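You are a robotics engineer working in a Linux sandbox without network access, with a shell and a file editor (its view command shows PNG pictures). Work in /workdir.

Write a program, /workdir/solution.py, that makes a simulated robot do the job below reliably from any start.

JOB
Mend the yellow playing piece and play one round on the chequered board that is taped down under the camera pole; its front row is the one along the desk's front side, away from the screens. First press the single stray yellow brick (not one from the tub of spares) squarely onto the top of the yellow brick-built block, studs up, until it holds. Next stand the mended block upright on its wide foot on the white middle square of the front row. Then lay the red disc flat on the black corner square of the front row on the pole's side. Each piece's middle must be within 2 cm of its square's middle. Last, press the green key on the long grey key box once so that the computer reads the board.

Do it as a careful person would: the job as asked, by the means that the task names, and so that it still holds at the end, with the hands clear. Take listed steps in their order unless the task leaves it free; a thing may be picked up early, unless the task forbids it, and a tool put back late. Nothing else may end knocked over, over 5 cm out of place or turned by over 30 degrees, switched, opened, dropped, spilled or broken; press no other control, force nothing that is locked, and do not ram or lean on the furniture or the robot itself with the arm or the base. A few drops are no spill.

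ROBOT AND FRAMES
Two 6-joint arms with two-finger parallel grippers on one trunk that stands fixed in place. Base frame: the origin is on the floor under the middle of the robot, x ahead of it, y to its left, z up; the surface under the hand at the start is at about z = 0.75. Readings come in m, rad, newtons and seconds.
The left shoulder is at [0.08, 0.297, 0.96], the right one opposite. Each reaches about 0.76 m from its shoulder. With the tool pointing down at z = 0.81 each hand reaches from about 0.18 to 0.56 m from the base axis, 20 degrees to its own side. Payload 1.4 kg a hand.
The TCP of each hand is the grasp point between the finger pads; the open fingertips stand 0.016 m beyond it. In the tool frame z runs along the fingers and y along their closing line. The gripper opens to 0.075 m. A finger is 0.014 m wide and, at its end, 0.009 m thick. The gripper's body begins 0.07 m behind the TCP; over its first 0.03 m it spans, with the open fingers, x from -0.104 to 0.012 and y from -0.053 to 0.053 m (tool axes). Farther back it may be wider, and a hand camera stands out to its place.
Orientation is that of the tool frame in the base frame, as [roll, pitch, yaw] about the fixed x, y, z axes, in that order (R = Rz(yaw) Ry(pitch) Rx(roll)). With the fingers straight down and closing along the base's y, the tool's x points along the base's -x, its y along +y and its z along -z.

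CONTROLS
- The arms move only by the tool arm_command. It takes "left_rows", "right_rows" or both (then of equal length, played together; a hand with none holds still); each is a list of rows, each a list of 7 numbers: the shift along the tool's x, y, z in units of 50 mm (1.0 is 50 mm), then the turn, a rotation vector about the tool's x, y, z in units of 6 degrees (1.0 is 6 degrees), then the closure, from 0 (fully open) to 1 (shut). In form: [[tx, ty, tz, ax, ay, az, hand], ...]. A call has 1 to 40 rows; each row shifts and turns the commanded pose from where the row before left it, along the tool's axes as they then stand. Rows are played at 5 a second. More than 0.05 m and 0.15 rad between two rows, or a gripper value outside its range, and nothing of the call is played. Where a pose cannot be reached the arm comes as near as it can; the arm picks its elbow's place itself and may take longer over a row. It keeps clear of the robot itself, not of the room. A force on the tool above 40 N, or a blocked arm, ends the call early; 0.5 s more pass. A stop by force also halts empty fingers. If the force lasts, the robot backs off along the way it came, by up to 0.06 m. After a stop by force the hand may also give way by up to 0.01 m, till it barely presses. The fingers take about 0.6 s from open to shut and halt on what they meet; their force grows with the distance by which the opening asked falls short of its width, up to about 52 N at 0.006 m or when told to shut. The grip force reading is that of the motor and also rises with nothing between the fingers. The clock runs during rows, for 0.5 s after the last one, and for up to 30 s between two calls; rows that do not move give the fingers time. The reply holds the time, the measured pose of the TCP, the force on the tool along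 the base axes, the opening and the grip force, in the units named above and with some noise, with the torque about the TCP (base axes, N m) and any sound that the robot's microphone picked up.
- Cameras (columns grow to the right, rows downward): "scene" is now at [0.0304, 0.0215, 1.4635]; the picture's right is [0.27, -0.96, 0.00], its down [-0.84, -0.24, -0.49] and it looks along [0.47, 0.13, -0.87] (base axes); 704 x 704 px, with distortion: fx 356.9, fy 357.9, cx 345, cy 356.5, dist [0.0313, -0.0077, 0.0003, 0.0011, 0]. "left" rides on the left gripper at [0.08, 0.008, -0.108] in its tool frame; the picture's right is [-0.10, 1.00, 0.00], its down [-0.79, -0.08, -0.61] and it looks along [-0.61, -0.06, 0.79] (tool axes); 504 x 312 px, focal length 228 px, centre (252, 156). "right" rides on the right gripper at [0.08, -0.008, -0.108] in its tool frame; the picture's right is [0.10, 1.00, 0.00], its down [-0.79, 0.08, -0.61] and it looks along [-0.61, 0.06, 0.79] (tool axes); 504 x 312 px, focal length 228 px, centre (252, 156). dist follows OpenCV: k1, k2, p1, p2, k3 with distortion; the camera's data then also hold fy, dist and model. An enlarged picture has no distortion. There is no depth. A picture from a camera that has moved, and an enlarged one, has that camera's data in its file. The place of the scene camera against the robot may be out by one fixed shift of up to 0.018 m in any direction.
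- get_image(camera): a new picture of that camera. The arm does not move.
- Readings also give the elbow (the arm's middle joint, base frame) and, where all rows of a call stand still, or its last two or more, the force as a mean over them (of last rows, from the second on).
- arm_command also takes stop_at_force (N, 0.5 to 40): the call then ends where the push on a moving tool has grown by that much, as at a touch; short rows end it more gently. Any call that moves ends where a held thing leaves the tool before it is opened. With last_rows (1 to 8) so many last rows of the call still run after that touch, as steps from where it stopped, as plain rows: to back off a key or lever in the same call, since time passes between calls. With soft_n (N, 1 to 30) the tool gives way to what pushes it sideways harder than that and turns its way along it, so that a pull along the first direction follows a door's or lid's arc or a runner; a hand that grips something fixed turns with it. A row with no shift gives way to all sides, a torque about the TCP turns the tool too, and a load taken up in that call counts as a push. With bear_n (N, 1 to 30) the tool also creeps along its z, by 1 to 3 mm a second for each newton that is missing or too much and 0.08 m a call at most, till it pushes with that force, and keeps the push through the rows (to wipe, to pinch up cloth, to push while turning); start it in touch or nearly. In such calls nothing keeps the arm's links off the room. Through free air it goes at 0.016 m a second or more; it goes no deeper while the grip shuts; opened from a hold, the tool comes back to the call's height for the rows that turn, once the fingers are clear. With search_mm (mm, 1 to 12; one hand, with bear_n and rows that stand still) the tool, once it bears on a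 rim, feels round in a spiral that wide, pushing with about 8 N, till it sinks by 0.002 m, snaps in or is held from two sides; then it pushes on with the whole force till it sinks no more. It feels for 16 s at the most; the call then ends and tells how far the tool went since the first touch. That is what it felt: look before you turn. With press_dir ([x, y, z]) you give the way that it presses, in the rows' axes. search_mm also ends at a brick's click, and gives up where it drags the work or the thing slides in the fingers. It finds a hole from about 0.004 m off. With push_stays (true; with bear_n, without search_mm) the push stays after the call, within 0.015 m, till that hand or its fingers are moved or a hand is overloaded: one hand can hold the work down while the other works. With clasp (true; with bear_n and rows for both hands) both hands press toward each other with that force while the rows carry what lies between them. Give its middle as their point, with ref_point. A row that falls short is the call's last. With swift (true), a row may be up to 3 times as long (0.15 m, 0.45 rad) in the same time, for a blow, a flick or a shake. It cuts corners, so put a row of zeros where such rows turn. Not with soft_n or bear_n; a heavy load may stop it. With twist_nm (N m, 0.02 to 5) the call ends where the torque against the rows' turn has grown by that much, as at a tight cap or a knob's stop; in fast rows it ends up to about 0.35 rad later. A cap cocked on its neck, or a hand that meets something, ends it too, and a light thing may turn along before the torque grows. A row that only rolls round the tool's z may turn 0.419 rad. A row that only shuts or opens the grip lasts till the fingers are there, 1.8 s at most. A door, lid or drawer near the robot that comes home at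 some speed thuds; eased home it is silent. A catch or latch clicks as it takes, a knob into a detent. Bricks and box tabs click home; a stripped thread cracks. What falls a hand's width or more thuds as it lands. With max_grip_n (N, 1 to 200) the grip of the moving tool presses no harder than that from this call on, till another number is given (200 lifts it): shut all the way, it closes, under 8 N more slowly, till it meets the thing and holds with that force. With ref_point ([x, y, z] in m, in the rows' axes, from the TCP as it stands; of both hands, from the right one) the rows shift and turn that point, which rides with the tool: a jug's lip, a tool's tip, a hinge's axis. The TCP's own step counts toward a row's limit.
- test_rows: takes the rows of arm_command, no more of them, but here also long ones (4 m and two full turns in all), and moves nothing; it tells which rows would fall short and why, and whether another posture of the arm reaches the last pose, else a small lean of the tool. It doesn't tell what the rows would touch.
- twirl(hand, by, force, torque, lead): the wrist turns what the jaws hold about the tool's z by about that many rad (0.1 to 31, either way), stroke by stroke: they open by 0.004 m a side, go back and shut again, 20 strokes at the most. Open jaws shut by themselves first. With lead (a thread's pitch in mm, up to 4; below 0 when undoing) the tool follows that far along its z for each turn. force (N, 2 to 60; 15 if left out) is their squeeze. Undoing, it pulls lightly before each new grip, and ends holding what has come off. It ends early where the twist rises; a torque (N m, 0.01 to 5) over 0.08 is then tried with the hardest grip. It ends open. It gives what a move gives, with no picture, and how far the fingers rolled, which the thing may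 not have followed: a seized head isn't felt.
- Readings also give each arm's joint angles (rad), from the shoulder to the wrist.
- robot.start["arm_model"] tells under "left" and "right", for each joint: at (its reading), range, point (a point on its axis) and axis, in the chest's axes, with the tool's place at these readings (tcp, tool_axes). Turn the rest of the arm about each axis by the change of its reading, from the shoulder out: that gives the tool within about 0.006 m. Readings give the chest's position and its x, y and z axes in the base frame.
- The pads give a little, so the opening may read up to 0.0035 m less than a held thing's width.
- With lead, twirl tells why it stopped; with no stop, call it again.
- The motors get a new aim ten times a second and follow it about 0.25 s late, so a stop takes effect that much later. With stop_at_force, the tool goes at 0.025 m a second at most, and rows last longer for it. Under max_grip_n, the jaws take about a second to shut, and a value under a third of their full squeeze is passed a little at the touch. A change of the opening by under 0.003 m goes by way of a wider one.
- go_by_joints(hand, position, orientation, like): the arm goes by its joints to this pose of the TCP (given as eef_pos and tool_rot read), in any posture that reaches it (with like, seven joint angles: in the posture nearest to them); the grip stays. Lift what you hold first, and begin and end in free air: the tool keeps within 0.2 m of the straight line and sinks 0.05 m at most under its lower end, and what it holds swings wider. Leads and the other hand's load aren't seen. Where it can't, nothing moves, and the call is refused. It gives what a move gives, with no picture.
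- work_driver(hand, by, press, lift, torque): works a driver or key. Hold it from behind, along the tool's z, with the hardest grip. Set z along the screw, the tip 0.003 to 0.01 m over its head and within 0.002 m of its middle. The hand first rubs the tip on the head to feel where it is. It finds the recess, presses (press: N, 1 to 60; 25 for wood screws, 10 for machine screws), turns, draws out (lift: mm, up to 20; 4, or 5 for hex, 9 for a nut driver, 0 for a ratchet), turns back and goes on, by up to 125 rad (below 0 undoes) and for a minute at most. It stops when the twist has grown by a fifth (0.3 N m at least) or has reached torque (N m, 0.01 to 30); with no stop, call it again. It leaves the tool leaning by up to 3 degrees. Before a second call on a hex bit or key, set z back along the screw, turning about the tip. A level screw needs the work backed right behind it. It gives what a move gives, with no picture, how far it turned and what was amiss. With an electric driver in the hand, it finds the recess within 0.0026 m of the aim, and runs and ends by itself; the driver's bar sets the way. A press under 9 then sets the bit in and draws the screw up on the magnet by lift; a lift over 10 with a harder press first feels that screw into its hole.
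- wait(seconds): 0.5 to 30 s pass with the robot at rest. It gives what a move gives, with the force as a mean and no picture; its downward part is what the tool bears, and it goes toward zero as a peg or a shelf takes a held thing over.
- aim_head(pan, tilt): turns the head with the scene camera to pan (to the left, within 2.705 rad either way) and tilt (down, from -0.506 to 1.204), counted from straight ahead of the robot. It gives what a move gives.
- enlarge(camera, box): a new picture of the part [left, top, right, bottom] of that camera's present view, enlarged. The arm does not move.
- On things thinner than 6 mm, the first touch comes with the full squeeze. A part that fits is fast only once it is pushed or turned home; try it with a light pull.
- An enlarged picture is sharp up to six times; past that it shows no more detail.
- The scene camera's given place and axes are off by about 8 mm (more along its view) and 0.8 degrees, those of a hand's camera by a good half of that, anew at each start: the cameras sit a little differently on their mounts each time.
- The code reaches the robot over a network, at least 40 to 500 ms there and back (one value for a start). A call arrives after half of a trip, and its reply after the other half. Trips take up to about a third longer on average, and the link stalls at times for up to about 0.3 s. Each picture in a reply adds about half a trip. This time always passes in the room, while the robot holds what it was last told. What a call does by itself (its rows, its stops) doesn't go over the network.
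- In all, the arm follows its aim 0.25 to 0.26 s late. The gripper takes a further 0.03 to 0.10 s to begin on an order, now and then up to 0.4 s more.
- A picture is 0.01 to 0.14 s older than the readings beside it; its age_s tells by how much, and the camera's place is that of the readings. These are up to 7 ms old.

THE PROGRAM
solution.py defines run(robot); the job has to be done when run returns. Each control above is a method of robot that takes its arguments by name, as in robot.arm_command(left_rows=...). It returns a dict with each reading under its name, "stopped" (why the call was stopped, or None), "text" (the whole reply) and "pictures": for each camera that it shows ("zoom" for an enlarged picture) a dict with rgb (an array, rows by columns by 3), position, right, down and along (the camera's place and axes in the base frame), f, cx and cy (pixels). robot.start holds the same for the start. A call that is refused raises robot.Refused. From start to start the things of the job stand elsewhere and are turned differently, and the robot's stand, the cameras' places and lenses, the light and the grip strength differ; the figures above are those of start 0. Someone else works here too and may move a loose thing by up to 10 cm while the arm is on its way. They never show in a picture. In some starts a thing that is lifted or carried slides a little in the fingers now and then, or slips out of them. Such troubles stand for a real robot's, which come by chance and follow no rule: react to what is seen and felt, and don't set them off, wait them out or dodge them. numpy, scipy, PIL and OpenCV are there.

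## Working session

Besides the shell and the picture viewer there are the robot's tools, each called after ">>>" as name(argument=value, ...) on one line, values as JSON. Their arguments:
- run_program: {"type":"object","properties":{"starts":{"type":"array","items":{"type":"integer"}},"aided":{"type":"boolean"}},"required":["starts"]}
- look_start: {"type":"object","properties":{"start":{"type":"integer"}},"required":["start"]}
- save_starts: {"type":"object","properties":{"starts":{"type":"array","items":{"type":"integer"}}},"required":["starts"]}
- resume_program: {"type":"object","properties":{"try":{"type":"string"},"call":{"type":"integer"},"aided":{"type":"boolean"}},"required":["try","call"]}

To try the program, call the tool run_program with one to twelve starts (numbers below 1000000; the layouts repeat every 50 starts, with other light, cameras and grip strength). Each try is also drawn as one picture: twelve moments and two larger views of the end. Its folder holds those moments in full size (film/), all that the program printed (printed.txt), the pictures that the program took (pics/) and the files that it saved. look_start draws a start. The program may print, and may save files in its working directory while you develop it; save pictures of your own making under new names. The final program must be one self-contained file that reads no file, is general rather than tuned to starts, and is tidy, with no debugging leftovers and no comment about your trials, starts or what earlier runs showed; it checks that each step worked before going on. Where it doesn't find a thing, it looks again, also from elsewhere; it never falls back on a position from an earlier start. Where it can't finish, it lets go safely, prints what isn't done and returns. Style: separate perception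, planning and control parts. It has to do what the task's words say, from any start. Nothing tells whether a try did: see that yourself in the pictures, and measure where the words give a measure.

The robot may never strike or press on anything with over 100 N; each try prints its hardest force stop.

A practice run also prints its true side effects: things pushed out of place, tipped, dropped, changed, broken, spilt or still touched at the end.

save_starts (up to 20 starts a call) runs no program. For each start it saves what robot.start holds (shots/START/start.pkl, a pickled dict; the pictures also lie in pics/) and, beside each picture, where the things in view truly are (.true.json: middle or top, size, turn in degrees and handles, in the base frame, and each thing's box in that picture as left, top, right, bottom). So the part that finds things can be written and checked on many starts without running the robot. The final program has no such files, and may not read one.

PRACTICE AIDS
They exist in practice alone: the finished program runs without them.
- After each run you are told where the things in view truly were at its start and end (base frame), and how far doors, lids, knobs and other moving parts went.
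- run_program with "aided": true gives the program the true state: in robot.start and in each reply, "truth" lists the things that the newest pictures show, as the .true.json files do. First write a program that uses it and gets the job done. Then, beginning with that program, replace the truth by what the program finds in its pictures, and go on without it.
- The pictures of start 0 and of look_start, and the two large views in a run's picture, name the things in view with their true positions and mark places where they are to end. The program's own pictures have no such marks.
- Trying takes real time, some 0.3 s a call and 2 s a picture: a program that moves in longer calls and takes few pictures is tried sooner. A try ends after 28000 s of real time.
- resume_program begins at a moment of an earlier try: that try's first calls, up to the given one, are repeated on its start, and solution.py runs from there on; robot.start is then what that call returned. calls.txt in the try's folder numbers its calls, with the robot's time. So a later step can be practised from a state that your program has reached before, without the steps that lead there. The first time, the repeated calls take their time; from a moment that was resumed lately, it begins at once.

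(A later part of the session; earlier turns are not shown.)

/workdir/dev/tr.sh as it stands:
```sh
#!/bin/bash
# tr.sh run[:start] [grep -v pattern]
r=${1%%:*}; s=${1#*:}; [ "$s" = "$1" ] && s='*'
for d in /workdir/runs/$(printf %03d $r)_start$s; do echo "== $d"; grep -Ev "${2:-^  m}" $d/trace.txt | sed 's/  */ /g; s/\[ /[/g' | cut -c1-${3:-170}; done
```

>>> run_program(starts=[2,34,5,6,7,11,13,23])

```text
start 2: the program ran to its end; ended at 655 s after 431 calls; force stops 0; side effects: none; picture: runs/025_start2/film.png
truly, at the start (base frame, m): middle brick middle [0.187, 0.055, 0.774], turned 100.0 degrees; block middle [0.195, 0.056, 0.755], turned 100.0 degrees; front centre square top [0.529, 0.113, 0.753], turned -90.0 degrees; disc middle [0.338, -0.135, 0.753], turned 99.0 degrees; front right square top [0.529, 0.055, 0.753], turned -90.0 degrees; read key middle [0.549, -0.194, 0.782], slid to -0.0 (shut 0.0, open 0.002); top brick middle [0.32, 0.18, 0.755], turned -90.0 degrees; hint key middle [0.549, -0.228, 0.781], slid to -0.0 (shut 0.0, open 0.002); new key middle [0.549, -0.262, 0.781], slid to -0.0 (shut 0.0, open 0.002); key box middle [0.545, -0.27, 0.765], turned -90.0 degrees; save key middle [0.549, -0.296, 0.781], slid to -0.0 (shut 0.0, open 0.002); level dial middle [0.547, -0.34, 0.788], turned to 0.0 degrees (shut 0.0, open 70.0); white wire middle [0.55, 0.451, 0.754]; camera shutter middle [0.573, 0.091, 1.225], slid to 0.022 (shut 0.0, open 0.022); red wire middle [0.589, 0.468, 0.754]; camera lead middle [0.709, -0.176, 1.079]
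truly, at the end (base frame, m): middle brick middle [0.528, 0.119, 0.777], turned 166.0 degrees; block middle [0.53, 0.127, 0.758], turned 166.0 degrees; front centre square top [0.529, 0.113, 0.753], turned -90.0 degrees; disc middle [0.529, 0.051, 0.756], turned 121.0 degrees; front right square top [0.529, 0.055, 0.753], turned -90.0 degrees; read key middle [0.549, -0.194, 0.782], slid to -0.0 (shut 0.0, open 0.002); level dial middle [0.547, -0.34, 0.788], turned to 0.0 degrees (shut 0.0, open 70.0); save key middle [0.549, -0.296, 0.781], slid to -0.0 (shut 0.0, open 0.002); new key middle [0.549, -0.262, 0.781], slid to -0.0 (shut 0.0, open 0.002); white wire middle [0.55, 0.451, 0.754]; key box middle [0.545, -0.27, 0.765], turned -90.0 degrees; hint key middle [0.549, -0.228, 0.781], slid to -0.0 (shut 0.0, open 0.002); piece tray middle [0.575, -0.485, 0.761], turned -90.0 degrees; red wire middle [0.589, 0.468, 0.754]; top brick middle [0.528, 0.119, 0.787], turned -14.0 degrees; lower brick middle [0.528, 0.119, 0.768], turned 166.0 degrees
truly, parts that move: read key slides from 0 (shut) to 2 (open) mm: -0 at the start, -0 to 1.5 on the way, -0 at the end; hint key slides from 0 (shut) to 2 (open) mm: -0 at the start, -0 to -0 on the way, -0 at the end; new key slides from 0 (shut) to 2 (open) mm: -0 at the start, -0 to -0 on the way, -0 at the end; save key slides from 0 (shut) to 2 (open) mm: -0 at the start, -0 to -0 on the way, -0 at the end; level dial turns from 0 (shut) to 70 (open) degrees: 0 at the start, 0 to 0 on the way, 0 at the end; camera shutter slides from 0 (shut) to 22 (open) mm: 22 at the start, 22 to 22 on the way, 22 at the end; wide monitor power key slides from 0 (shut) to 2 (open) mm: -0 at the start, -0 to -0 on the way, -0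 at the end
Setback: the block is not where it was
t463 press<press snap 
t640 sink<tap click 
All steps are done.

start 34: the program ran to its end; ended at 970 s after 455 calls; force stops 0; side effects: none; picture: runs/025_start34/film.png
truly, at the start (base frame, m): middle brick middle [0.181, 0.087, 0.774], turned 115.0 degrees; block middle [0.188, 0.09, 0.755], turned 115.0 degrees; front centre square top [0.529, 0.163, 0.753], turned -90.0 degrees; disc middle [0.334, -0.024, 0.753], turned 127.0 degrees; front right square top [0.529, 0.105, 0.753], turned -90.0 degrees; read key middle [0.549, -0.144, 0.782], slid to -0.0 (shut 0.0, open 0.002); top brick middle [0.32, 0.23, 0.755], turned -90.0 degrees; hint key middle [0.549, -0.178, 0.781], slid to -0.0 (shut 0.0, open 0.002); new key middle [0.549, -0.212, 0.781], slid to -0.0 (shut 0.0, open 0.002); key box middle [0.545, -0.22, 0.765], turned -90.0 degrees; save key middle [0.549, -0.246, 0.781], slid to -0.0 (shut 0.0, open 0.002); white wire middle [0.55, 0.501, 0.754]; level dial middle [0.547, -0.29, 0.788], turned to 0.0 degrees (shut 0.0, open 70.0); camera shutter middle [0.573, 0.141, 1.225], slid to 0.022 (shut 0.0, open 0.022); red wire middle [0.589, 0.518, 0.754]
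truly, at the end (base frame, m): middle brick middle [0.181, 0.087, 0.774], turned 115.0 degrees; block middle [0.188, 0.09, 0.755], turned 115.0 degrees; front centre square top [0.529, 0.163, 0.753], turned -90.0 degrees; disc middle [0.334, -0.024, 0.753], turned 127.0 degrees; front right square top [0.529, 0.105, 0.753], turned -90.0 degrees; read key middle [0.549, -0.144, 0.782], slid to -0.0 (shut 0.0, open 0.002); top brick middle [0.32, 0.116, 0.755], turned 22.0 degrees; level dial middle [0.547, -0.29, 0.788], turned to 0.0 degrees (shut 0.0, open 70.0); save key middle [0.549, -0.246, 0.781], slid to -0.0 (shut 0.0, open 0.002); lower brick middle [0.181, 0.087, 0.764], turned 115.0 degrees; new key middle [0.549, -0.212, 0.781], slid to -0.0 (shut 0.0, open 0.002); white wire middle [0.55, 0.501, 0.754]; key box middle [0.545, -0.22, 0.765], turned -90.0 degrees; piece tray middle [0.575, -0.435, 0.761], turned -90.0 degrees; hint key middle [0.549, -0.178, 0.781], slid to -0.0 (shut 0.0, open 0.002); red wire middle [0.589, 0.518, 0.754]
truly, parts that move: read key slides from 0 (shut) to 2 (open) mm: -0 at the start, -0 to -0 on the way, -0 at the end; hint key slides from 0 (shut) to 2 (open) mm: -0 at the start, -0 to -0 on the way, -0 at the end; new key slides from 0 (shut) to 2 (open) mm: -0 at the start, -0 to -0 on the way, -0 at the end; save key slides from 0 (shut) to 2 (open) mm: -0 at the start, -0 to -0 on the way, -0 at the end; level dial turns from 0 (shut) to 70 (open) degrees: 0 at the start, 0 to 0 on the way, 0 at the end; camera shutter slides from 0 (shut) to 22 (open) mm: 22 at the start, 22 to 22 on the way, 22 at the end
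Setback: the left arm cannot go there
Setback: the left arm cannot go there
Setback: the right arm cannot go there
Setback: the left arm cannot go there
Setback: the right arm cannot go there
Setback: the left arm cannot go there
Setback: the left arm cannot go there
Setback: the left arm cannot go there
Setback: the left arm cannot go there
Setback: the right arm cannot go there
Setback: the brick is not where it was
Setback: the left arm cannot go there
Setback: the right arm cannot go there
Setback: the left arm cannot go there
Setback: the right arm cannot go there
Not done: press the brick onto the block; stand the block on its square; lay the disc on its square; press the green key

start 5: the program ran to its end; ended at 424 s after 284 calls; force stops 0; side effects: none; picture: runs/025_start5/film.png
truly, at the start (base frame, m): middle brick middle [0.449, 0.004, 0.774], turned -139.0 degrees; block middle [0.444, 0.01, 0.755], turned -139.0 degrees; front centre square top [0.579, 0.113, 0.753], turned -90.0 degrees; disc middle [0.425, -0.07, 0.753], turned 62.0 degrees; front right square top [0.579, 0.055, 0.753], turned -90.0 degrees; read key middle [0.599, -0.194, 0.782], slid to -0.0 (shut 0.0, open 0.002); lower brick middle [0.449, 0.004, 0.764], turned -139.0 degrees; foot brick middle [0.454, -0.002, 0.755], turned -139.0 degrees; top brick middle [0.37, 0.18, 0.755], turned -90.0 degrees; hint key middle [0.599, -0.228, 0.781], slid to -0.0 (shut 0.0, open 0.002); key box middle [0.595, -0.27, 0.765], turned -90.0 degrees; level dial middle [0.597, -0.34, 0.788], turned to 0.0 degrees (shut 0.0, open 70.0); camera lead middle [0.759, -0.176, 1.079]; camera shutter middle [0.623, 0.091, 1.225], slid to 0.022 (shut 0.0, open 0.022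)
truly, at the end (base frame, m): middle brick middle [0.58, 0.114, 0.777], turned -105.0 degrees; block middle [0.572, 0.116, 0.758], turned -105.0 degrees; front centre square top [0.579, 0.113, 0.753], turned -90.0 degrees; disc middle [0.585, 0.046, 0.756], turned 39.0 degrees; front right square top [0.579, 0.055, 0.753], turned -90.0 degrees; read key middle [0.599, -0.194, 0.782], slid to -0.0 (shut 0.0, open 0.002); level dial middle [0.597, -0.34, 0.788], turned to 0.0 degrees (shut 0.0, open 70.0); save key middle [0.599, -0.296, 0.781], slid to -0.0 (shut 0.0, open 0.002); new key middle [0.599, -0.262, 0.781], slid to -0.0 (shut 0.0, open 0.002); key box middle [0.595, -0.27, 0.765], turned -90.0 degrees; white wire middle [0.6, 0.45, 0.754]; hint key middle [0.599, -0.228, 0.781], slid to -0.0 (shut 0.0, open 0.002); piece tray middle [0.625, -0.485, 0.761], turned -90.0 degrees; red wire middle [0.639, 0.468, 0.754]; top brick middle [0.58, 0.114, 0.787], turned 75.0 degrees
truly, parts that move: read key slides from 0 (shut) to 2 (open) mm: -0 at the start, -0 to 1.5 on the way, -0 at the end; hint key slides from 0 (shut) to 2 (open) mm: -0 at the start, -0 to -0 on the way, -0 at the end; level dial turns from 0 (shut) to 70 (open) degrees: 0 at the start, 0 to 0 on the way, 0 at the end; camera shutter slides from 0 (shut) to 22 (open) mm: 22 at the start, 22 to 22 on the way, 22 at the end; save key slides from 0 (shut) to 2 (open) mm: -0 at the start, -0 to -0 on the way, -0 at the end; new key slides from 0 (shut) to 2 (open) mm: -0 at the start, -0 to -0 on the way, -0 at the end
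Setback: the brick does not sit on the studs
t242 press<press snap 
t411 sink<tap click 
All steps are done.

start 6: the program ran to its end; ended at 266 s after 173 calls; force stops 0; side effects: none; picture: runs/025_start6/film.png
truly, at the start (base frame, m): middle brick middle [0.364, 0.082, 0.774], turned 55.0 degrees; block middle [0.371, 0.077, 0.755], turned 55.0 degrees; front centre square top [0.579, 0.063, 0.753], turned -90.0 degrees; disc middle [0.333, -0.03, 0.753], turned 42.0 degrees; front right square top [0.579, 0.005, 0.753], turned -90.0 degrees; read key middle [0.599, -0.244, 0.782], slid to -0.0 (shut 0.0, open 0.002); lower brick middle [0.364, 0.082, 0.764], turned 55.0 degrees; foot brick middle [0.357, 0.086, 0.755], turned 55.0 degrees; top brick middle [0.37, 0.13, 0.755], turned -90.0 degrees; hint key middle [0.599, -0.278, 0.781], slid to -0.0 (shut 0.0, open 0.002); new key middle [0.599, -0.312, 0.781], slid to -0.0 (shut 0.0, open 0.002); key box middle [0.595, -0.32, 0.765], turned -90.0 degrees; save key middle [0.599, -0.346, 0.781], slid to -0.0 (shut 0.0, open 0.002); level dial middle [0.597, -0.39, 0.788], turned to 0.0 degrees (shut 0.0, open 70.0); camera shutter middle [0.623, 0.041, 1.225], slid to 0.022 (shut 0.0, open 0.022); camera lead middle [0.759, -0.226, 1.079]
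truly, at the end (base frame, m): middle brick middle [0.58, 0.066, 0.777], turned 60.0 degrees; block middle [0.587, 0.062, 0.758], turned 60.0 degrees; front centre square top [0.579, 0.063, 0.753], turned -90.0 degrees; disc middle [0.582, 0.001, 0.756], turned -19.0 degrees; front right square top [0.579, 0.005, 0.753], turned -90.0 degrees; read key middle [0.599, -0.244, 0.782], slid to -0.0 (shut 0.0, open 0.002); level dial middle [0.597, -0.39, 0.788], turned to 0.0 degrees (shut 0.0, open 70.0); save key middle [0.599, -0.346, 0.781], slid to -0.0 (shut 0.0, open 0.002); new key middle [0.599, -0.312, 0.781], slid to -0.0 (shut 0.0, open 0.002); key box middle [0.595, -0.32, 0.765], turned -90.0 degrees; hint key middle [0.599, -0.278, 0.781], slid to -0.0 (shut 0.0, open 0.002); white wire middle [0.6, 0.4, 0.754]; red wire middle [0.639, 0.418, 0.754]; computer mouse middle [0.57, 0.635, 0.769], turned -82.0 degrees; piece tray middle [0.625, -0.535, 0.761], turned -90.0 degrees
truly, parts that move: read key slides from 0 (shut) to 2 (open) mm: -0 at the start, -0 to 1 on the way, -0 at the end; hint key slides from 0 (shut) to 2 (open) mm: -0 at the start, -0 to -0 on the way, -0 at the end; new key slides from 0 (shut) to 2 (open) mm: -0 at the start, -0 to -0 on the way, -0 at the end; save key slides from 0 (shut) to 2 (open) mm: -0 at the start, -0 to -0 on the way, -0 at the end; level dial turns from 0 (shut) to 70 (open) degrees: 0 at the start, 0 to 0 on the way, 0 at the end; camera shutter slides from 0 (shut) to 22 (open) mm: 22 at the start, 22 to 22 on the way, 22 at the end; upright monitor power key slides from 0 (shut) to 2 (open) mm: -0 at the start, -0 to -0 on the way, -0 at the end; brighter key slides from 0 (shut) to 2 (open) mm: -0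 at the start, -0 to -0 on the way, -0 at the end
t84 press<press snap 
t252 sink<tap click 
All steps are done.

start 7: the program ran to its end; ended at 514 s after 276 calls; force stops 0; side effects: none; picture: runs/025_start7/film.png
truly, at the start (base frame, m): middle brick middle [0.274, 0.119, 0.774], turned 59.0 degrees; block middle [0.281, 0.115, 0.755], turned 59.0 degrees; front centre square top [0.479, 0.113, 0.753], turned -90.0 degrees; disc middle [0.211, -0.046, 0.753], turned 75.0 degrees; front right square top [0.479, 0.055, 0.753], turned -90.0 degrees; read key middle [0.499, -0.194, 0.782], slid to -0.0 (shut 0.0, open 0.002); lower brick middle [0.274, 0.119, 0.764], turned 59.0 degrees; top brick middle [0.27, 0.18, 0.755], turned -90.0 degrees; foot brick middle [0.267, 0.123, 0.755], turned 59.0 degrees; hint key middle [0.499, -0.228, 0.781], slid to -0.0 (shut 0.0, open 0.002); new key middle [0.499, -0.262, 0.781], slid to -0.0 (shut 0.0, open 0.002); key box middle [0.495, -0.27, 0.765], turned -90.0 degrees; save key middle [0.499, -0.296, 0.781], slid to -0.0 (shut 0.0, open 0.002); camera shutter middle [0.523, 0.091, 1.225], slid to 0.022 (shut 0.0, open 0.022); level dial middle [0.497, -0.34, 0.788], turned to 0.0 degrees (shut 0.0, open 70.0); camera lead middle [0.659, -0.176, 1.079]
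truly, at the end (base frame, m): middle brick middle [0.476, 0.118, 0.777], turned 76.0 degrees; block middle [0.484, 0.116, 0.758], turned 76.0 degrees; front centre square top [0.479, 0.113, 0.753], turned -90.0 degrees; disc middle [0.476, 0.052, 0.756], turned 38.0 degrees; front right square top [0.479, 0.055, 0.753], turned -90.0 degrees; read key middle [0.499, -0.194, 0.782], slid to -0.0 (shut 0.0, open 0.002); level dial middle [0.497, -0.34, 0.788], turned to 0.0 degrees (shut 0.0, open 70.0); save key middle [0.499, -0.296, 0.781], slid to -0.0 (shut 0.0, open 0.002); new key middle [0.499, -0.262, 0.781], slid to -0.0 (shut 0.0, open 0.002); key box middle [0.495, -0.27, 0.765], turned -90.0 degrees; white wire middle [0.5, 0.451, 0.754]; hint key middle [0.499, -0.228, 0.781], slid to -0.0 (shut 0.0, open 0.002); piece tray middle [0.525, -0.485, 0.761], turned -90.0 degrees; red wire middle [0.539, 0.468, 0.754]; top brick middle [0.476, 0.118, 0.787], turned 76.0 degrees; foot brick middle [0.468, 0.12, 0.758], turned 76.0 degrees
truly, parts that move: read key slides from 0 (shut) to 2 (open) mm: -0 at the start, -0 to 1.5 on the way, -0 at the end; hint key slides from 0 (shut) to 2 (open) mm: -0 at the start, -0 to -0 on the way, -0 at the end; new key slides from 0 (shut) to 2 (open) mm: -0 at the start, -0 to -0 on the way, -0 at the end; save key slides from 0 (shut) to 2 (open) mm: -0 at the start, -0 to -0 on the way, -0 at the end; camera shutter slides from 0 (shut) to 22 (open) mm: 22 at the start, 22 to 22 on the way, 22 at the end; level dial turns from 0 (shut) to 70 (open) degrees: 0 at the start, 0 to 0 on the way, 0 at the end
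t106 press<press snap 
Setback: the left arm cannot go there
Setback: the left arm cannot go there
Setback: the left arm cannot go there
Setback: the left arm cannot go there
t498 sink<tap click 
All steps are done.

start 11: the program ran to its end; ended at 1012 s after 678 calls; force stops 0; side effects: none; picture: runs/025_start11/film.png
truly, at the start (base frame, m): middle brick middle [0.448, 0.105, 0.774], turned -102.0 degrees; block middle [0.44, 0.107, 0.755], turned -102.0 degrees; front centre square top [0.666, -0.012, 0.753], turned -135.0 degrees; disc middle [0.316, 0.076, 0.753], turned 5.0 degrees; front right square top [0.625, -0.053, 0.753], turned -135.0 degrees; read key middle [0.463, -0.243, 0.782], slid to -0.0 (shut 0.0, open 0.002); hint key middle [0.439, -0.267, 0.781], slid to -0.0 (shut 0.0, open 0.002); lower brick middle [0.448, 0.105, 0.764], turned -102.0 degrees; new key middle [0.415, -0.291, 0.781], slid to -0.0 (shut 0.0, open 0.002); foot brick middle [0.455, 0.104, 0.755], turned -102.0 degrees; save key middle [0.391, -0.315, 0.781], slid to -0.0 (shut 0.0, open 0.002); key box middle [0.407, -0.293, 0.765], turned -135.0 degrees; level dial middle [0.359, -0.344, 0.788], turned to 0.0 degrees (shut 0.0, open 70.0); top brick middle [0.566, 0.184, 0.755], turned -135.0 degrees; camera lead middle [0.589, -0.343, 1.079]; piece tray middle [0.276, -0.467, 0.761], turned -135.0 degrees
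truly, at the end (base frame, m): middle brick middle [0.666, -0.007, 0.777], turned -121.0 degrees; block middle [0.659, -0.003, 0.758], turned -121.0 degrees; front centre square top [0.666, -0.012, 0.753], turned -135.0 degrees; disc middle [0.627, -0.057, 0.756], turned -15.0 degrees; front right square top [0.625, -0.053, 0.753], turned -135.0 degrees; read key middle [0.463, -0.243, 0.782], slid to -0.0 (shut 0.0, open 0.002); level dial middle [0.359, -0.344, 0.788], turned to 0.0 degrees (shut 0.0, open 70.0); piece tray middle [0.276, -0.467, 0.761], turned -135.0 degrees; save key middle [0.391, -0.315, 0.781], slid to -0.0 (shut 0.0, open 0.002); new key middle [0.415, -0.291, 0.781], slid to -0.0 (shut 0.0, open 0.002); key box middle [0.407, -0.293, 0.765], turned -135.0 degrees; hint key middle [0.439, -0.267, 0.781], slid to -0.0 (shut 0.0, open 0.002); spare brick middle [0.424, -0.541, 0.759], turned -48.0 degrees; spare brick middle [0.439, -0.526, 0.759], turned -45.0 degrees; spare brick middle [0.455, -0.51, 0.759], turned -40.0 degrees; spare brick middle [0.471, -0.495, 0.759], turned -40.0 degrees
truly, parts that move: read key slides from 0 (shut) to 2 (open) mm: -0 at the start, -0 to 1.5 on the way, -0 at the end; hint key slides from 0 (shut) to 2 (open) mm: -0 at the start, -0 to -0 on the way, -0 at the end; new key slides from 0 (shut) to 2 (open) mm: -0 at the start, -0 to -0 on the way, -0 at the end; save key slides from 0 (shut) to 2 (open) mm: -0 at the start, -0 to -0 on the way, -0 at the end; level dial turns from 0 (shut) to 70 (open) degrees: 0 at the start, 0 to 0 on the way, 0 at the end; upright monitor power key slides from 0 (shut) to 2 (open) mm: -0 at the start, -0 to -0 on the way, -0 at the end
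Setback: the brick does not sit on the studs
Setback: the brick does not sit on the studs
Setback: the brick does not sit on the studs
Setback: the brick does not sit on the studs
t768 press<press snap 
Setback: the mended block is not where it was
Setback: the disc is not where it was
t998 sink<tap click 
All steps are done.

start 13: the program ran to its end; ended at 273 s after 172 calls; force stops 0; side effects: none; picture: runs/025_start13/film.png
truly, at the start (base frame, m): middle brick middle [0.227, 0.104, 0.774], turned -56.0 degrees; block middle [0.22, 0.099, 0.755], turned -56.0 degrees; front centre square top [0.529, 0.063, 0.753], turned -90.0 degrees; disc middle [0.219, -0.104, 0.753], turned 74.0 degrees; front right square top [0.529, 0.005, 0.753], turned -90.0 degrees; read key middle [0.549, -0.244, 0.782], slid to -0.0 (shut 0.0, open 0.002); top brick middle [0.32, 0.13, 0.755], turned -90.0 degrees; lower brick middle [0.227, 0.104, 0.764], turned -56.0 degrees; foot brick middle [0.234, 0.108, 0.755], turned -56.0 degrees; hint key middle [0.549, -0.278, 0.781], slid to -0.0 (shut 0.0, open 0.002); new key middle [0.549, -0.312, 0.781], slid to -0.0 (shut 0.0, open 0.002); camera shutter middle [0.573, 0.041, 1.225], slid to 0.022 (shut 0.0, open 0.022); key box middle [0.545, -0.32, 0.765], turned -90.0 degrees; save key middle [0.549, -0.346, 0.781], slid to -0.0 (shut 0.0, open 0.002); level dial middle [0.547, -0.39, 0.788], turned to 0.0 degrees (shut 0.0, open 70.0); white wire middle [0.55, 0.4, 0.754]
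truly, at the end (base frame, m): middle brick middle [0.53, 0.063, 0.777], turned -151.0 degrees; block middle [0.526, 0.07, 0.758], turned -151.0 degrees; front centre square top [0.529, 0.063, 0.753], turned -90.0 degrees; disc middle [0.531, 0.007, 0.756], turned -107.0 degrees; front right square top [0.529, 0.005, 0.753], turned -90.0 degrees; read key middle [0.549, -0.244, 0.782], slid to -0.0 (shut 0.0, open 0.002); level dial middle [0.547, -0.39, 0.788], turned to 0.0 degrees (shut 0.0, open 70.0); save key middle [0.549, -0.346, 0.781], slid to -0.0 (shut 0.0, open 0.002); new key middle [0.549, -0.312, 0.781], slid to -0.0 (shut 0.0, open 0.002); key box middle [0.545, -0.32, 0.765], turned -90.0 degrees; hint key middle [0.549, -0.278, 0.781], slid to -0.0 (shut 0.0, open 0.002); white wire middle [0.55, 0.4, 0.754]; red wire middle [0.589, 0.418, 0.754]; piece tray middle [0.575, -0.535, 0.761], turned -90.0 degrees
truly, parts that move: read key slides from 0 (shut) to 2 (open) mm: -0 at the start, -0 to 1.5 on the way, -0 at the end; hint key slides from 0 (shut) to 2 (open) mm: -0 at the start, -0 to -0 on the way, -0 at the end; new key slides from 0 (shut) to 2 (open) mm: -0 at the start, -0 to -0 on the way, -0 at the end; camera shutter slides from 0 (shut) to 22 (open) mm: 22 at the start, 22 to 22 on the way, 22 at the end; save key slides from 0 (shut) to 2 (open) mm: -0 at the start, -0 to -0 on the way, -0 at the end; level dial turns from 0 (shut) to 70 (open) degrees: 0 at the start, 0 to 0 on the way, 0 at the end; wide monitor power key slides from 0 (shut) to 2 (open) mm: -0 at the start, -0 to -0 on the way, -0 at the end; upright monitor power key slides from 0 (shut) to 2 (open) mm: -0 at the start, -0 to -0 on the way, -0 at the end
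t67 press<press snap 
t259 sink<tap click 
All steps are done.

start 23: the program ran to its end; ended at 313 s after 199 calls; force stops 0; side effects: none; picture: runs/025_start23/film.png
truly, at the start (base frame, m): middle brick middle [0.333, 0.13, 0.774], turned -110.0 degrees; block middle [0.326, 0.133, 0.755], turned -110.0 degrees; front centre square top [0.629, 0.113, 0.753], turned -90.0 degrees; disc middle [0.345, -0.139, 0.753], turned 92.0 degrees; front right square top [0.629, 0.055, 0.753], turned -90.0 degrees; read key middle [0.649, -0.194, 0.782], slid to -0.0 (shut 0.0, open 0.002); lower brick middle [0.333, 0.13, 0.764], turned -110.0 degrees; foot brick middle [0.341, 0.127, 0.755], turned -110.0 degrees; top brick middle [0.42, 0.18, 0.755], turned -90.0 degrees; hint key middle [0.649, -0.228, 0.781], slid to -0.0 (shut 0.0, open 0.002); new key middle [0.649, -0.262, 0.781], slid to -0.0 (shut 0.0, open 0.002); key box middle [0.645, -0.27, 0.765], turned -90.0 degrees; save key middle [0.649, -0.296, 0.781], slid to -0.0 (shut 0.0, open 0.002); white wire middle [0.65, 0.45, 0.754]; level dial middle [0.647, -0.34, 0.788], turned to 0.0 degrees (shut 0.0, open 70.0)
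truly, at the end (base frame, m): middle brick middle [0.627, 0.114, 0.777], turned -14.0 degrees; block middle [0.625, 0.107, 0.758], turned -14.0 degrees; front centre square top [0.629, 0.113, 0.753], turned -90.0 degrees; disc middle [0.634, 0.046, 0.756], turned -146.0 degrees; front right square top [0.629, 0.055, 0.753], turned -90.0 degrees; read key middle [0.649, -0.194, 0.782], slid to -0.0 (shut 0.0, open 0.002); level dial middle [0.647, -0.34, 0.788], turned to 0.0 degrees (shut 0.0, open 70.0); save key middle [0.649, -0.296, 0.781], slid to -0.0 (shut 0.0, open 0.002); new key middle [0.649, -0.262, 0.781], slid to -0.0 (shut 0.0, open 0.002)
truly, parts that move: read key slides from 0 (shut) to 2 (open) mm: -0 at the start, -0 to 1.4 on the way, -0 at the end; hint key slides from 0 (shut) to 2 (open) mm: -0 at the start, -0 to -0 on the way, -0 at the end; new key slides from 0 (shut) to 2 (open) mm: -0 at the start, -0 to -0 on the way, -0 at the end; save key slides from 0 (shut) to 2 (open) mm: -0 at the start, -0 to -0 on the way, -0 at the end; level dial turns from 0 (shut) to 70 (open) degrees: 0 at the start, 0 to 0 on the way, 0 at the end; brighter key slides from 0 (shut) to 2 (open) mm: -0 at the start, -0 to -0 on the way, -0 at the end; dimmer key slides from 0 (shut) to 2 (open) mm: -0 at the start, -0 to -0 on the way, -0 at the end; wide monitor power key slides from 0 (shut) to 2 (open) mm: -0 at the start, -0 to -0 on the way, -0 at the end
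t101 press<press snap 
t298 sink<tap click 
All steps are done.
```

```bash
cd /workdir; dev/tr.sh 25:11 zzz | awk '/plan_transfer/{f=1} f' | grep -v "gauge_hold edges" | head -120
```

```text
plan_transfer left m1.11 w32 hold [-0. 14.8 90. ] goal [432.5 126.2 778.8 -0. 0. 77.8]
 m20 l travel<pick_up t30 [550.9 211.7 835.7] lag [-290.9 168.3 134.3] F-0.4 op45.8 
 p10 sight_piece e137 o0.91 up1.0 BRICK 0.76 [572. 176.2 756.1 -0.1 -1.3 43.2]
 m23 l pick_up<pick_up t32 [568. 181.3 838.3] lag [-17.9 26.7 -7.6] F-0.0 op45.8 
 m24 l run_in<pick_up t34 [572.8 176.9 799.6] lag [-3.4 1.7 37.2] F1.5 op45.8 
 m25 l run_in<pick_up t36 [570.1 178. 791. ] lag [0.3 -2.1 1.4] F1.4 op45.8 
 p11 track_piece e123 o0.91 up1.0 BRICK 0.74 [570.7 174.9 754.1 -0.6 -2.6 43.9]
 m27 l run_in<pick_up t38 [565.3 178.5 782.1] lag [1.4 -1. 0.6] F0.7 op45.8 
 m28 l run_in<pick_up t41 [566.3 178.3 784.6] lag [-2.8 -1.1 -5. ] F0.6 op45.8 
 p12 track_piece e110 o0.90 up1.0 BRICK 0.72 [569.2 175.1 754.8 -0.6 -3.1 44.3]
 m30 l sink<pick_up t42 [568.1 178. 781.6] lag [-3.7 -1.3 1.1] F2.0 op45.8 
 p13 track_piece e125 o0.91 up1.0 BRICK 0.74 [569.3 175.4 754.6 -0.5 -3.1 44.3]
 m32 l sink<pick_up t44 [568.1 177.6 775.1] lag [-3.7 -0.9 -1.6] F1.8 op45.8 
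 m33 l set_opening<pick_up t45 [566.1 178.1 771.8] lag [-1.7 -1.4 -4.6] F1.3 op30.6 
 m34 l rise<pick_up t47 [563.5 179.6 803.1] lag [0.9 -2.9 -35.9] F-2.3 op30.6 
gauge_hold [-1.9 -0.5 -17.2 0. 14.5 90. ]
 m36 l travel<carry_over t52 [439.3 127.7 816.4] lag [126.8 50.4 -4.6] F-1.1 op30.4 
gauge_hold [-1.7 -0.5 -17.5 -0. 14.3 90. ]
 p17 sight_piece e241 o0.91 up1.0 BLOCK 0.74 [451. 92. 756.1 -1.8 -3.5 77.7]
 m40 l run_in<approach t54 [442.9 94.8 818.6] lag [-3. 30.4 2.3] F-0.4 op30.4 
 m41 l run_in<approach t57 [450.4 91.4 821.5] lag [-4.9 1. 0.9] F1.0 op30.4 
 m42 l run_in<approach t59 [444.5 94.1 817.8] lag [3. -1.6 -0. ] F2.0 op30.4 
gauge_hold [-1.8 -0.6 -17.4 -0. 14.4 90. ]
 p19 track_piece e223 o0.95 up1.0 BLOCK 0.75 [450. 90.7 755.5 -2.3 -3.6 77.8]
 m45 l run_in<seat_brick t62 [444.6 94.7 804.7] lag [-2.6 1.4 5.5] F2.0 op30.4 
 m46 l run_in<seat_brick t64 [444.3 94. 804.7] lag [-2.6 1.4 -6.3] F1.7 op30.4 
 p20 track_piece e245 o0.95 up1.0 BLOCK 0.78 [449.3 91.2 755.8 -2.4 -3.8 77.8]
 m48 l sink<seat_brick t66 [444.7 93. 800.9] lag [-3.1 2. -2.7] F4.3 op30.4 
 p21 gauge_seat edges BRICK 0.74 [448.6 90.9 783.6 -3.4 -3.7 76.9]
 p21 gauge_seat e258 o0.94 up1.0 BLOCK 0.80 [449.1 90.8 755.2 -2.3 -4. 77.9]
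gauge_seat [-0.6 -1.3 -0.4 0.1 1.1 -0.9]
 m50 l rise<seat_brick t69 [443.6 94.3 806.5] lag [-2. 0.7 -14.9] F-2.0 op30.4 
gauge_hold [-1.6 -0.6 -17.7 -0. 14.3 90. ]
 p23 track_piece e243 o0.96 up1.0 BLOCK 0.78 [447.6 92.1 756.7 -2.3 -3.7 78. ]
 m53 l run_in<seat_brick t72 [441.2 95.5 802.5] lag [3.5 -2.5 11.4] F1.4 op30.4 
 m54 l run_in<seat_brick t74 [439.7 96.7 803.5] lag [-1.3 0. -4.3] F0.9 op30.4 
 m55 l run_in<seat_brick t76 [440.4 97. 803.5] lag [-2. -0.2 -2.6] F0.6 op30.4 
 p24 track_piece e255 o0.96 up1.0 BLOCK 0.79 [445.2 94.2 756.1 -2.3 -3.7 77.7]
 m57 l run_in<seat_brick t79 [440.5 97. 806.4] lag [-1.3 -0.7 -4.4] F1.7 op30.4 
 m58 l run_in<seat_brick t81 [439.6 97. 807.1] lag [-2.4 0.7 -4.6] F1.7 op30.4 
 m59 l run_in<seat_brick t83 [437.8 98.2 805.6] lag [-1.6 -0.1 -3.8] F1.6 op30.4 
 p25 track_piece e254 o0.94 up1.0 BLOCK 0.80 [445.3 94.4 756. -2.4 -3.9 77.9]
 m61 l sink<seat_brick t86 [437.1 98.3 799.6] lag [-1.4 0.2 1. ] F2.7 op30.4 
 p26 gauge_seat edges BRICK 0.71 [441. 96.4 782.3 -2.9 -3.6 77.1]
 p26 gauge_seat e256 o0.94 up1.0 BLOCK 0.80 [445.1 94.4 755.6 -2.6 -4.7 77.6]
gauge_seat [0.5 3.8 -1.8 1.1 0.6 -0.5]
 m63 l rise<seat_brick t88 [432.9 100.5 803.8] lag [2.8 -2. -10.6] F-3.0 op30.4 
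gauge_hold [-1.5 -0.6 -17.8 -0. 14.2 90. ]
 p28 track_piece e258 o0.93 up1.0 BLOCK 0.81 [445.8 94.1 756.9 -2.8 -4.6 77.5]
 m66 l run_in<seat_brick t91 [440.2 96.5 807. ] lag [-3.1 1.8 5.6] F2.1 op30.4 
 m67 l run_in<seat_brick t93 [439. 98. 805.6] lag [-1.3 0.1 -4.4] F1.6 op30.4 
 m68 l run_in<seat_brick t95 [440.8 98.2 806.7] lag [-3. 0.5 -6. ] F1.6 op30.4 
 p29 track_piece e326 o0.93 up1.0 BLOCK 0.82 [445.6 94.3 756.4 -2.1 -3.9 78.3]
 m70 l sink<seat_brick t98 [440.8 97.7 801.7] lag [-2.4 0.7 -0.8] F2.7 op30.4 
 p30 gauge_seat edges BRICK 0.73 [445.1 95.6 784.6 -3.4 -4.9 77.5]
 p30 gauge_seat e251 o0.95 up1.0 BLOCK 0.79 [446.1 95.3 755.9 -2.5 -4.6 78.1]
gauge_seat [-0.6 -1.3 -0.1 -0.4 0.8 -0.6]
 m72 l rise<seat_brick t100 [436.3 100.2 807.4] lag [2.1 -1.8 -14.3] F-3.0 op30.4 
gauge_hold [-1.5 -0.6 -17.7 -0. 14.2 90. ]
 p32 track_piece e240 o0.95 up1.0 BLOCK 0.77 [440.7 97.8 756.6 -2.3 -3.7 78.3]
 m75 l run_in<seat_brick t103 [435.7 100.1 808.8] lag [5.1 -2.4 5.9] F1.7 op30.4 
 m76 l run_in<seat_brick t105 [434.7 100.6 804.1] lag [-1.4 1.1 -4. ] F2.1 op30.4 
 m77 l run_in<seat_brick t107 [435.4 101.2 804.8] lag [-2.3 1.1 -6.4] F1.6 op30.4 
 p33 track_piece e252 o0.95 up1.0 BLOCK 0.79 [440.8 98.6 755.7 -2.3 -3.9 78.5]
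 m79 l sink<seat_brick t110 [435.1 101.1 801. ] lag [-1.6 1.6 -1.7] F3.1 op30.4 
 p34 gauge_seat edges BRICK 0.74 [439. 99.1 783.8 -3.2 -3.6 78.6]
 p34 gauge_seat e248 o0.95 up1.0 BLOCK 0.79 [439.8 98.7 755.2 -2.4 -4.2 78.6]
gauge_seat [-0.5 -1.1 -0.3 0.4 0.9 0.1]
 m81 l rise<seat_brick t112 [432. 102.8 807.2] lag [1.5 -0.1 -14.5] F-2.3 op30.4 
gauge_hold [-1.6 -0.6 -17.7 -0. 14.3 90. ]
 p36 track_piece e232 o0.95 up1.0 BLOCK 0.76 [435.8 100.7 756.5 -2.3 -3.7 78.8]
 m84 l run_in<seat_brick t115 [430.2 105. 803.9] lag [4.9 -3.9 10.1] F2.0 op30.4 
 p37 track_piece e258 o0.96 up1.0 BLOCK 0.80 [435.5 100.8 755.7 -2.3 -3.8 78.8]
 m86 l sink<seat_brick t117 [430.6 104.1 801. ] lag [-2.4 1.8 -1.5] F3.0 op30.4 
 p38 gauge_seat edges BRICK 0.75 [434.5 102.3 783.8 -2.8 -3.7 78.9]
 p38 gauge_seat e257 o0.93 up1.0 BLOCK 0.80 [435.3 101.7 755.2 -2.2 -4.2 76.7]
gauge_seat [-0.2 -1.2 -0.3 0.3 0.6 2.3]
 m88 l rise<seat_brick t119 [427.1 105.9 806.4] lag [1.1 -0. -12.7] F-3.0 op30.4 
gauge_hold [-1.6 -0.6 -17.7 -0. 14.2 90. ]
 p40 track_piece e244 o0.96 up1.0 BLOCK 0.78 [431. 103.9 756.3 -2.3 -3.7 77.3]
 m91 l run_in<seat_brick t122 [425.4 107.8 806.2] lag [5.2 -3.7 7.8] F2.3 op30.4 
 p41 track_piece e253 o0.96 up1.0 BLOCK 0.80 [431.3 104.3 755.7 -2.3 -3.8 77.5]
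 m93 l sink<seat_brick t124 [425. 107.5 800.7] lag [-2.2 1.5 -0.6] F4.1 op30.4 
 p42 gauge_seat edges BRICK 0.74 [429. 105.6 783.5 -2.7 -3.9 76.9]
 p42 gauge_seat e258 o0.94 up1.0 BLOCK 0.80 [429.4 105.4 755.1 -2.2 -4. 78.5]
gauge_seat [-0.5 -1.2 -0.5 -0. 0.5 -1.6]
 m95 l rise<seat_brick t127 [422.1 110. 805.4] lag [0.7 -1. -13.4] F-3.0 op30.4 
gauge_hold [-1.5 -0.6 -17.7 -0. 14.2 90. ]
 p44 track_piece e252 o0.95 up1.0 BLOCK 0.79 [426.7 107.6 756.4 -2.3 -3.8 79. ]
 m98 l run_in<seat_brick t130 [420.6 111.3 806.3] lag [4.4 -3.8 7.4] F1.6 op30.4 
 m99 l run_in<seat_brick t132 [420.2 111.5 805.1] lag [-2.8 1.6 -5.5] F2.1 op30.4 
 p45 track_piece e257 o0.96 up1.0 BLOCK 0.80 [426. 106.6 755.6 -2.2 -3.9 78.9]
 m101 l run_in<seat_brick t134 [419.4 110.8 804.1] lag [-2.5 2.6 -5.1] F2.4 op30.4 
 p46 track_piece e256 o0.95 up1.0 BLOCK 0.80 [425.6 106.1 755.6 -2.3 -3.9 78.9]
 m103 l sink<seat_brick t137 [418.7 111.1 799.6] lag [-2.9 1.4 -1.3] F3.2 op30.4 
 p47 gauge_seat edges BRICK 0.71 [422.9 109.3 782.2 -2.6 -3.9 79.3]
 p47 gauge_seat e256 o0.94 up1.0 BLOCK 0.80 [425.3 106.8 755.6 -1.8 -3.2 79.1]
gauge_seat [1.8 3.4 -2. -0.8 0.7 0.3]
 m105 l rise<seat_brick t139 [414.9 113.3 804.1] lag [0.9 -0.8 -11.9] F-2.3 op30.4 
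gauge_hold [-1.4 -0.5 -17.9 -0. 14.1 90. ]
 p49 track_piece e257 o0.94 up1.0 BLOCK 0.81 [426.2 106.6 756.8 -2.6 -4.5 78.7]
 m108 l run_in<seat_brick t142 [418.5 111.8 806.1] lag [0.2 -0.7 6.5] F2.0 op30.4 
 m109 l run_in<seat_brick t144 [419.6 109.9 805.4] lag [-3. 1.7 -5.5] F2.0 op30.4 
 p50 track_piece e253 o0.96 up1.0 BLOCK 0.79 [425.9 106.2 756. -2.3 -4. 78.9]
 m111 l sink<seat_brick t146 [420.2 110.1 801.1] lag [-2.7 0.4 -1.3] F3.5 op30.4 
 p51 gauge_seat edges BRICK 0.73 [424.3 108.1 783.8 -3.2 -4.1 78.5]
 p51 gauge_seat e253 o0.94 up1.0 BLOCK 0.79 [424.5 107.7 755.4 -2.4 -4.1 77.8]
gauge_seat [-0.3 -1.6 -0.4 -0.2 0.8 0.8]
 m113 l rise<seat_brick t149 [417.1 112.3 806.3] lag [0.4 -1.8 -13.3] F-3.0 op30.4 
gauge_hold [-1.5 -0.6 -17.7 -0. 14.3 90. ]
 p53 track_piece e240 o0.94 up1.0 BLOCK 0.77 [421.1 110.2 756.5 -2.2 -3.8 78.8]
PRINT Setback: the brick does not sit on the studs
 m116 l rise<put_back t151 [414. 113.9 824.4] lag [6.2 -3.8 -10.3] F-3.1 op30.4 
 m117 l travel<put_back t156 [566.8 176.7 822.9] lag [-149.7 -64.4 8.4] F-0.4 op30.4 
 m118 l run_in<set_down t157 [569.8 176.6 805.2] lag [-3. 1.5 11.8] F1.7 op30.4 
 m119 l run_in<set_down t159 [566.3 180.8 796.3] lag [0.4 -1.4 -0.3] F0.8 op30.4 
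 m120 l run_in<set_down t162 [565. 177.8 796. ] lag [-1.3 3.1 -7.2] F0.5 op30.4 
 m121 l sink<touch_down t163 [567.2 177.5 795.3] lag [-3.1 0.6 -4.9] F1.5 op30.4 
 m122 l sink<touch_down t164 [567.5 177.2 793.8] lag [-3.4 0.9 -7.4] F1.5 op30.4 
 m123 l sink<touch_down t165 [567.3 177.5 793.9] lag [-3.2 0.6 -9.5] F0.5 op30.4 
```

```bash
cd /workdir; cat > dev/seat.sh <<'E'
#!/bin/bash
for d in $@; do echo "== $d $(grep -m1 'plan_transfer' $d/trace.txt | cut -c15-50)"; grep -E "^gauge_seat|LOADED|PRINT S" $d/trace.txt | sed 's/  */ /g; s/\[ /[/g; s/gauge_seat//' | awk '/LOADED/{printf "\n   %s ->",$0; l=1; next} /PRINT/{print "\n" $0; next} {printf "%s",$0; if(l){print "";l=0}}'; done
E
chmod +x dev/seat.sh; dev/seat.sh runs/023_start{1,3,4} runs/025_start{2,5,6,7,11,13,23}
```

```text
== runs/023_start1 left m1.19 w16 lean0 goal [ 376.8  1
 [-1.1 0.6 -0.8 -0.2 -1.1 -0.4] [-0.7 0.1 0.3 -0.9 -1.7 -0.2]
   LOADED w16 F14.0/1.8 corr [0.9 -0.4 0. 0. 0. 0.3] SNAP -> [0.8 0.1 0. -0.1 -1.3 -0.6]
== runs/023_start3 left m1.18 w16 lean0 goal [259.6 186
 [-1.1 -0.3 -0.7 -3.2 -0.8 0.8] [1.8 1.2 -0.6 -0.2 -1.5 -0.5] [1.4 -0.3 -0.3 -0.4 -2.1 -0.1] [-1. -0.3 -0.7 -3.3 -0.6 1.8] [-0.6 -0.2 -1. -4.5 -0.5 0.3]
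   LOADED w16 F15.6/1.7 corr [-0.2 -0.1 0. 0. 0. -1.1]  -> [0.6 0.9 -3.6 -0.3 -1.2 -0.8]
 [0.5 -1.1 -0.6 -0.5 -1.7 -1.2] [-1. 0.7 -1.3 0.5 -0.4 -0.7] [-0.8 0. -0.7 -0.9 -0.7 0. ]
   LOADED w16 F13.8/2.3 corr [0.4 0.1 0. 0. 0. -0.2] SNAP -> [-0.4 -0.3 -3. -3. -0.7 0.6]
== runs/023_start4 left m1.19 w16 lean0 goal [331.4  -1
 [-0.9 -0.2 -0.1 -1.2 -0.1 1. ] [-0.7 -0.2 -0.2 -0.9 -0. 2.4] [0.7 -0.8 0. -1.3 -0.5 -1.4] [1. -0.3 -0.1 -1. 0. -0.6] [-0.6 -0.2 -0.1 -4.2 -0.2 1. ]
   LOADED w16 F14.2/1.8 corr [0.3 0.8 0. 0. 0. -0.8] SNAP -> [-0.3 -0.1 -1.4 -3.2 -0.4 0.7]

PRINT Setback: the hand camera does not see the board
== runs/025_start2 right m-0.04 w32 hold [ -0.  -5. -90
 [-0.7 1. -1.8 1. 0.8 1.2] [0.2 -0.9 -0.8 0.7 -0.7 0.7]
   LOADED w32 F16.4/1.7 corr [0.2 -0.1 0. 0. 0. -1. ]  -> [1.3 0.2 -2.2 3.1 0.8 -0.3]
 [-0.5 -0.8 -1.3 1. 2.4 -2.5] [0.7 1.6 -1.6 1.6 -0.2 1.2] [0.4 -0.9 -0.8 0.5 0. 0.2] [0.2 -0.9 -1. 0.7 1.6 0.4]
   LOADED w32 F15.3/1.6 corr [-0.1 0.5 0. 0. 0. -1. ]  -> [1.5 0.2 -3. 2.8 -1.3 2.2]

PRINT Setback: the block is not where it was
 [-1.2 -0.7 -1.2 -2.9 -0.2 3.7] [-1.2 -0.2 -1. -4.1 -0.4 0.6] [-0.8 0.9 -1.8 -0.5 -0. 0.5] [4.9 -0.5 -2.2 -2.8 1.2 -0.2] [-1.2 0.7 -1.3 -0.2 0.8 0.1] [1. -0.4 -0.7 -2.2 -0.7 -0.2]
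   LOADED w16 F15.6/1.6 corr [-0.7 0.1 0. 0. 0. -1.2]  -> [1.7 -0.9 -0.6 -1.2 -2.3 -1. ]
 [-0.1 1.1 -1.8 -0.6 2.1 -0.6] [-1.2 0.3 -0.8 0.1 -0.4 2.5] [-0.8 -0.1 -0.7 -4.1 -0.4 -0.2]
   LOADED w16 F14.4/1.2 corr [0.3 -0.6 0. 0. 0. -1.7] SNAP -> [0.3 0.2 1.3 -1.3 -3.5 -0.7]
== runs/025_start5 left m1.11 w32 hold [-0.  19.6 90. ]
 [-0.1 -1.6 0.2 0.7 -0.6 0.7] [0.3 -1.3 0.1 0.3 -0.7 0.9] [0.4 3.3 -0.8 1.7 -0.7 -0.9] [-0.1 -2.4 0.6 -0.7 -1.2 -0.4]
PRINT Setback: the brick does not sit on the studs
 [-0.7 -0. 0.4 -0.2 1. 0.5]
   LOADED w16 F15.2/1.6 corr [0.4 0. 0. 0. 0. -0.2] SNAP -> [0.4 0. -0.7 -0.6 0.5 -0. ]
== runs/025_start6 left m1.18 w16 hold [  -0.   -0. -18
 [-0.9 0. -0.2 -0.7 -0.3 0.2] [-0.8 -0.1 -0.4 -0.4 -0.3 0.5]
   LOADED w16 F15.2/1.8 corr [0.8 0. 0. 0. 0. -0.3] SNAP -> [-0.4 -0.2 -2.2 -0.6 -1.1 -0.3]
== runs/025_start7 left m1.18 w16 hold [   0.   -0. -18
 [-0.2 0.8 0.5 2.6 -2.3 -0.3] [-0.7 0.5 -0.8 0.9 -0.4 0.1]
   LOADED w16 F13.6/1.0 corr [0.4 -0.6 0. 0. 0. 0.1] SNAP -> [-0.4 -0.1 -2.4 2. 0.1 -0.7]

PRINT Setback: the left arm cannot go there

PRINT Setback: the left arm cannot go there

PRINT Setback: the left arm cannot go there

PRINT Setback: the left arm cannot go there
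== runs/025_start11 left m1.11 w32 hold [-0.  14.8 90. ]
 [-0.6 -1.3 -0.4 0.1 1.1 -0.9] [0.5 3.8 -1.8 1.1 0.6 -0.5] [-0.6 -1.3 -0.1 -0.4 0.8 -0.6] [-0.5 -1.1 -0.3 0.4 0.9 0.1] [-0.2 -1.2 -0.3 0.3 0.6 2.3] [-0.5 -1.2 -0.5 -0. 0.5 -1.6] [1.8 3.4 -2. -0.8 0.7 0.3] [-0.3 -1.6 -0.4 -0.2 0.8 0.8]
PRINT Setback: the brick does not sit on the studs
 [1.5 -0.3 0.2 -0.9 0. -0.2] [-1.5 -0.1 0.1 -0.7 -0.5 0.8] [1.6 -0.1 0.2 -0.7 -0.1 -0.7] [1.3 0.2 0.1 -0.2 -0.9 -0.6]
PRINT Setback: the brick does not sit on the studs
 [-0.4 -1.5 -0.3 0.1 0.5 -0.5] [-0.2 -1. -0.3 0.7 0.6 -0.3] [0.6 1.3 -0.3 0.5 0.5 -0.1] [-0.3 -1.3 -0.5 -1.1 0.5 -0.7] [1.1 4. -1.8 1.1 0.3 0.5] [-0.3 -1.6 -0.3 -0.9 0.8 -0.1] [-0.6 -1.2 -0.5 0.1 0.5 -0. ]
PRINT Setback: the brick does not sit on the studs
 [1.4 -0.1 0.3 -0. -0.5 -1.1] [1. 0.5 0.5 0.6 -0.5 0.6] [1.3 0.3 0.4 0.1 -0.2 0.7] [-1.2 -0.1 0.4 -0. 1.2 -0.3] [-1.3 -0.8 0. -0.1 -0.9 0.2]
PRINT Setback: the brick does not sit on the studs
 [-0.7 -0.9 -0.3 1. 0.7 -1. ] [1.6 0.9 -0. 1.7 -0. 0. ] [-0.4 -1.5 -0.2 -0.1 0.9 -0.7] [-0.4 -1.5 -0.2 0.3 0.7 0.1] [-0.6 -0.8 -0.6 1.1 0.5 -0.1]
   LOADED w32 F14.2/1.9 corr [0.2 1.9 0. 0. 0. 0.8] SNAP -> [-0.1 0. -1. 2.8 -0.3 -0.2]

PRINT Setback: the mended block is not where it was

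PRINT Setback: the disc is not where it was
== runs/025_start13 left m1.15 w16 hold [ -0.   -9.9 180
 [-0. -0.3 -0.5 -0.6 1.2 0.7]
   LOADED w16 F14.4/1.5 corr [0. 0.1 0. 0. 0. -0.4] SNAP -> [0.4 -0. -0.6 -0.2 -0.2 0. ]
== runs/025_start23 left m1.19 w16 hold [   0.   -0. -18
 [1. -1. -2.3 -0.9 -0.6 -0.1] [-0.5 -0. -1.8 0.8 0. -0.4]
   LOADED w16 F14.4/1.3 corr [-0.2 0.5 0. 0. 0. 0.3] SNAP -> [-0.8 0.1 -4.7 0.4 -0.9 -1. ]
```

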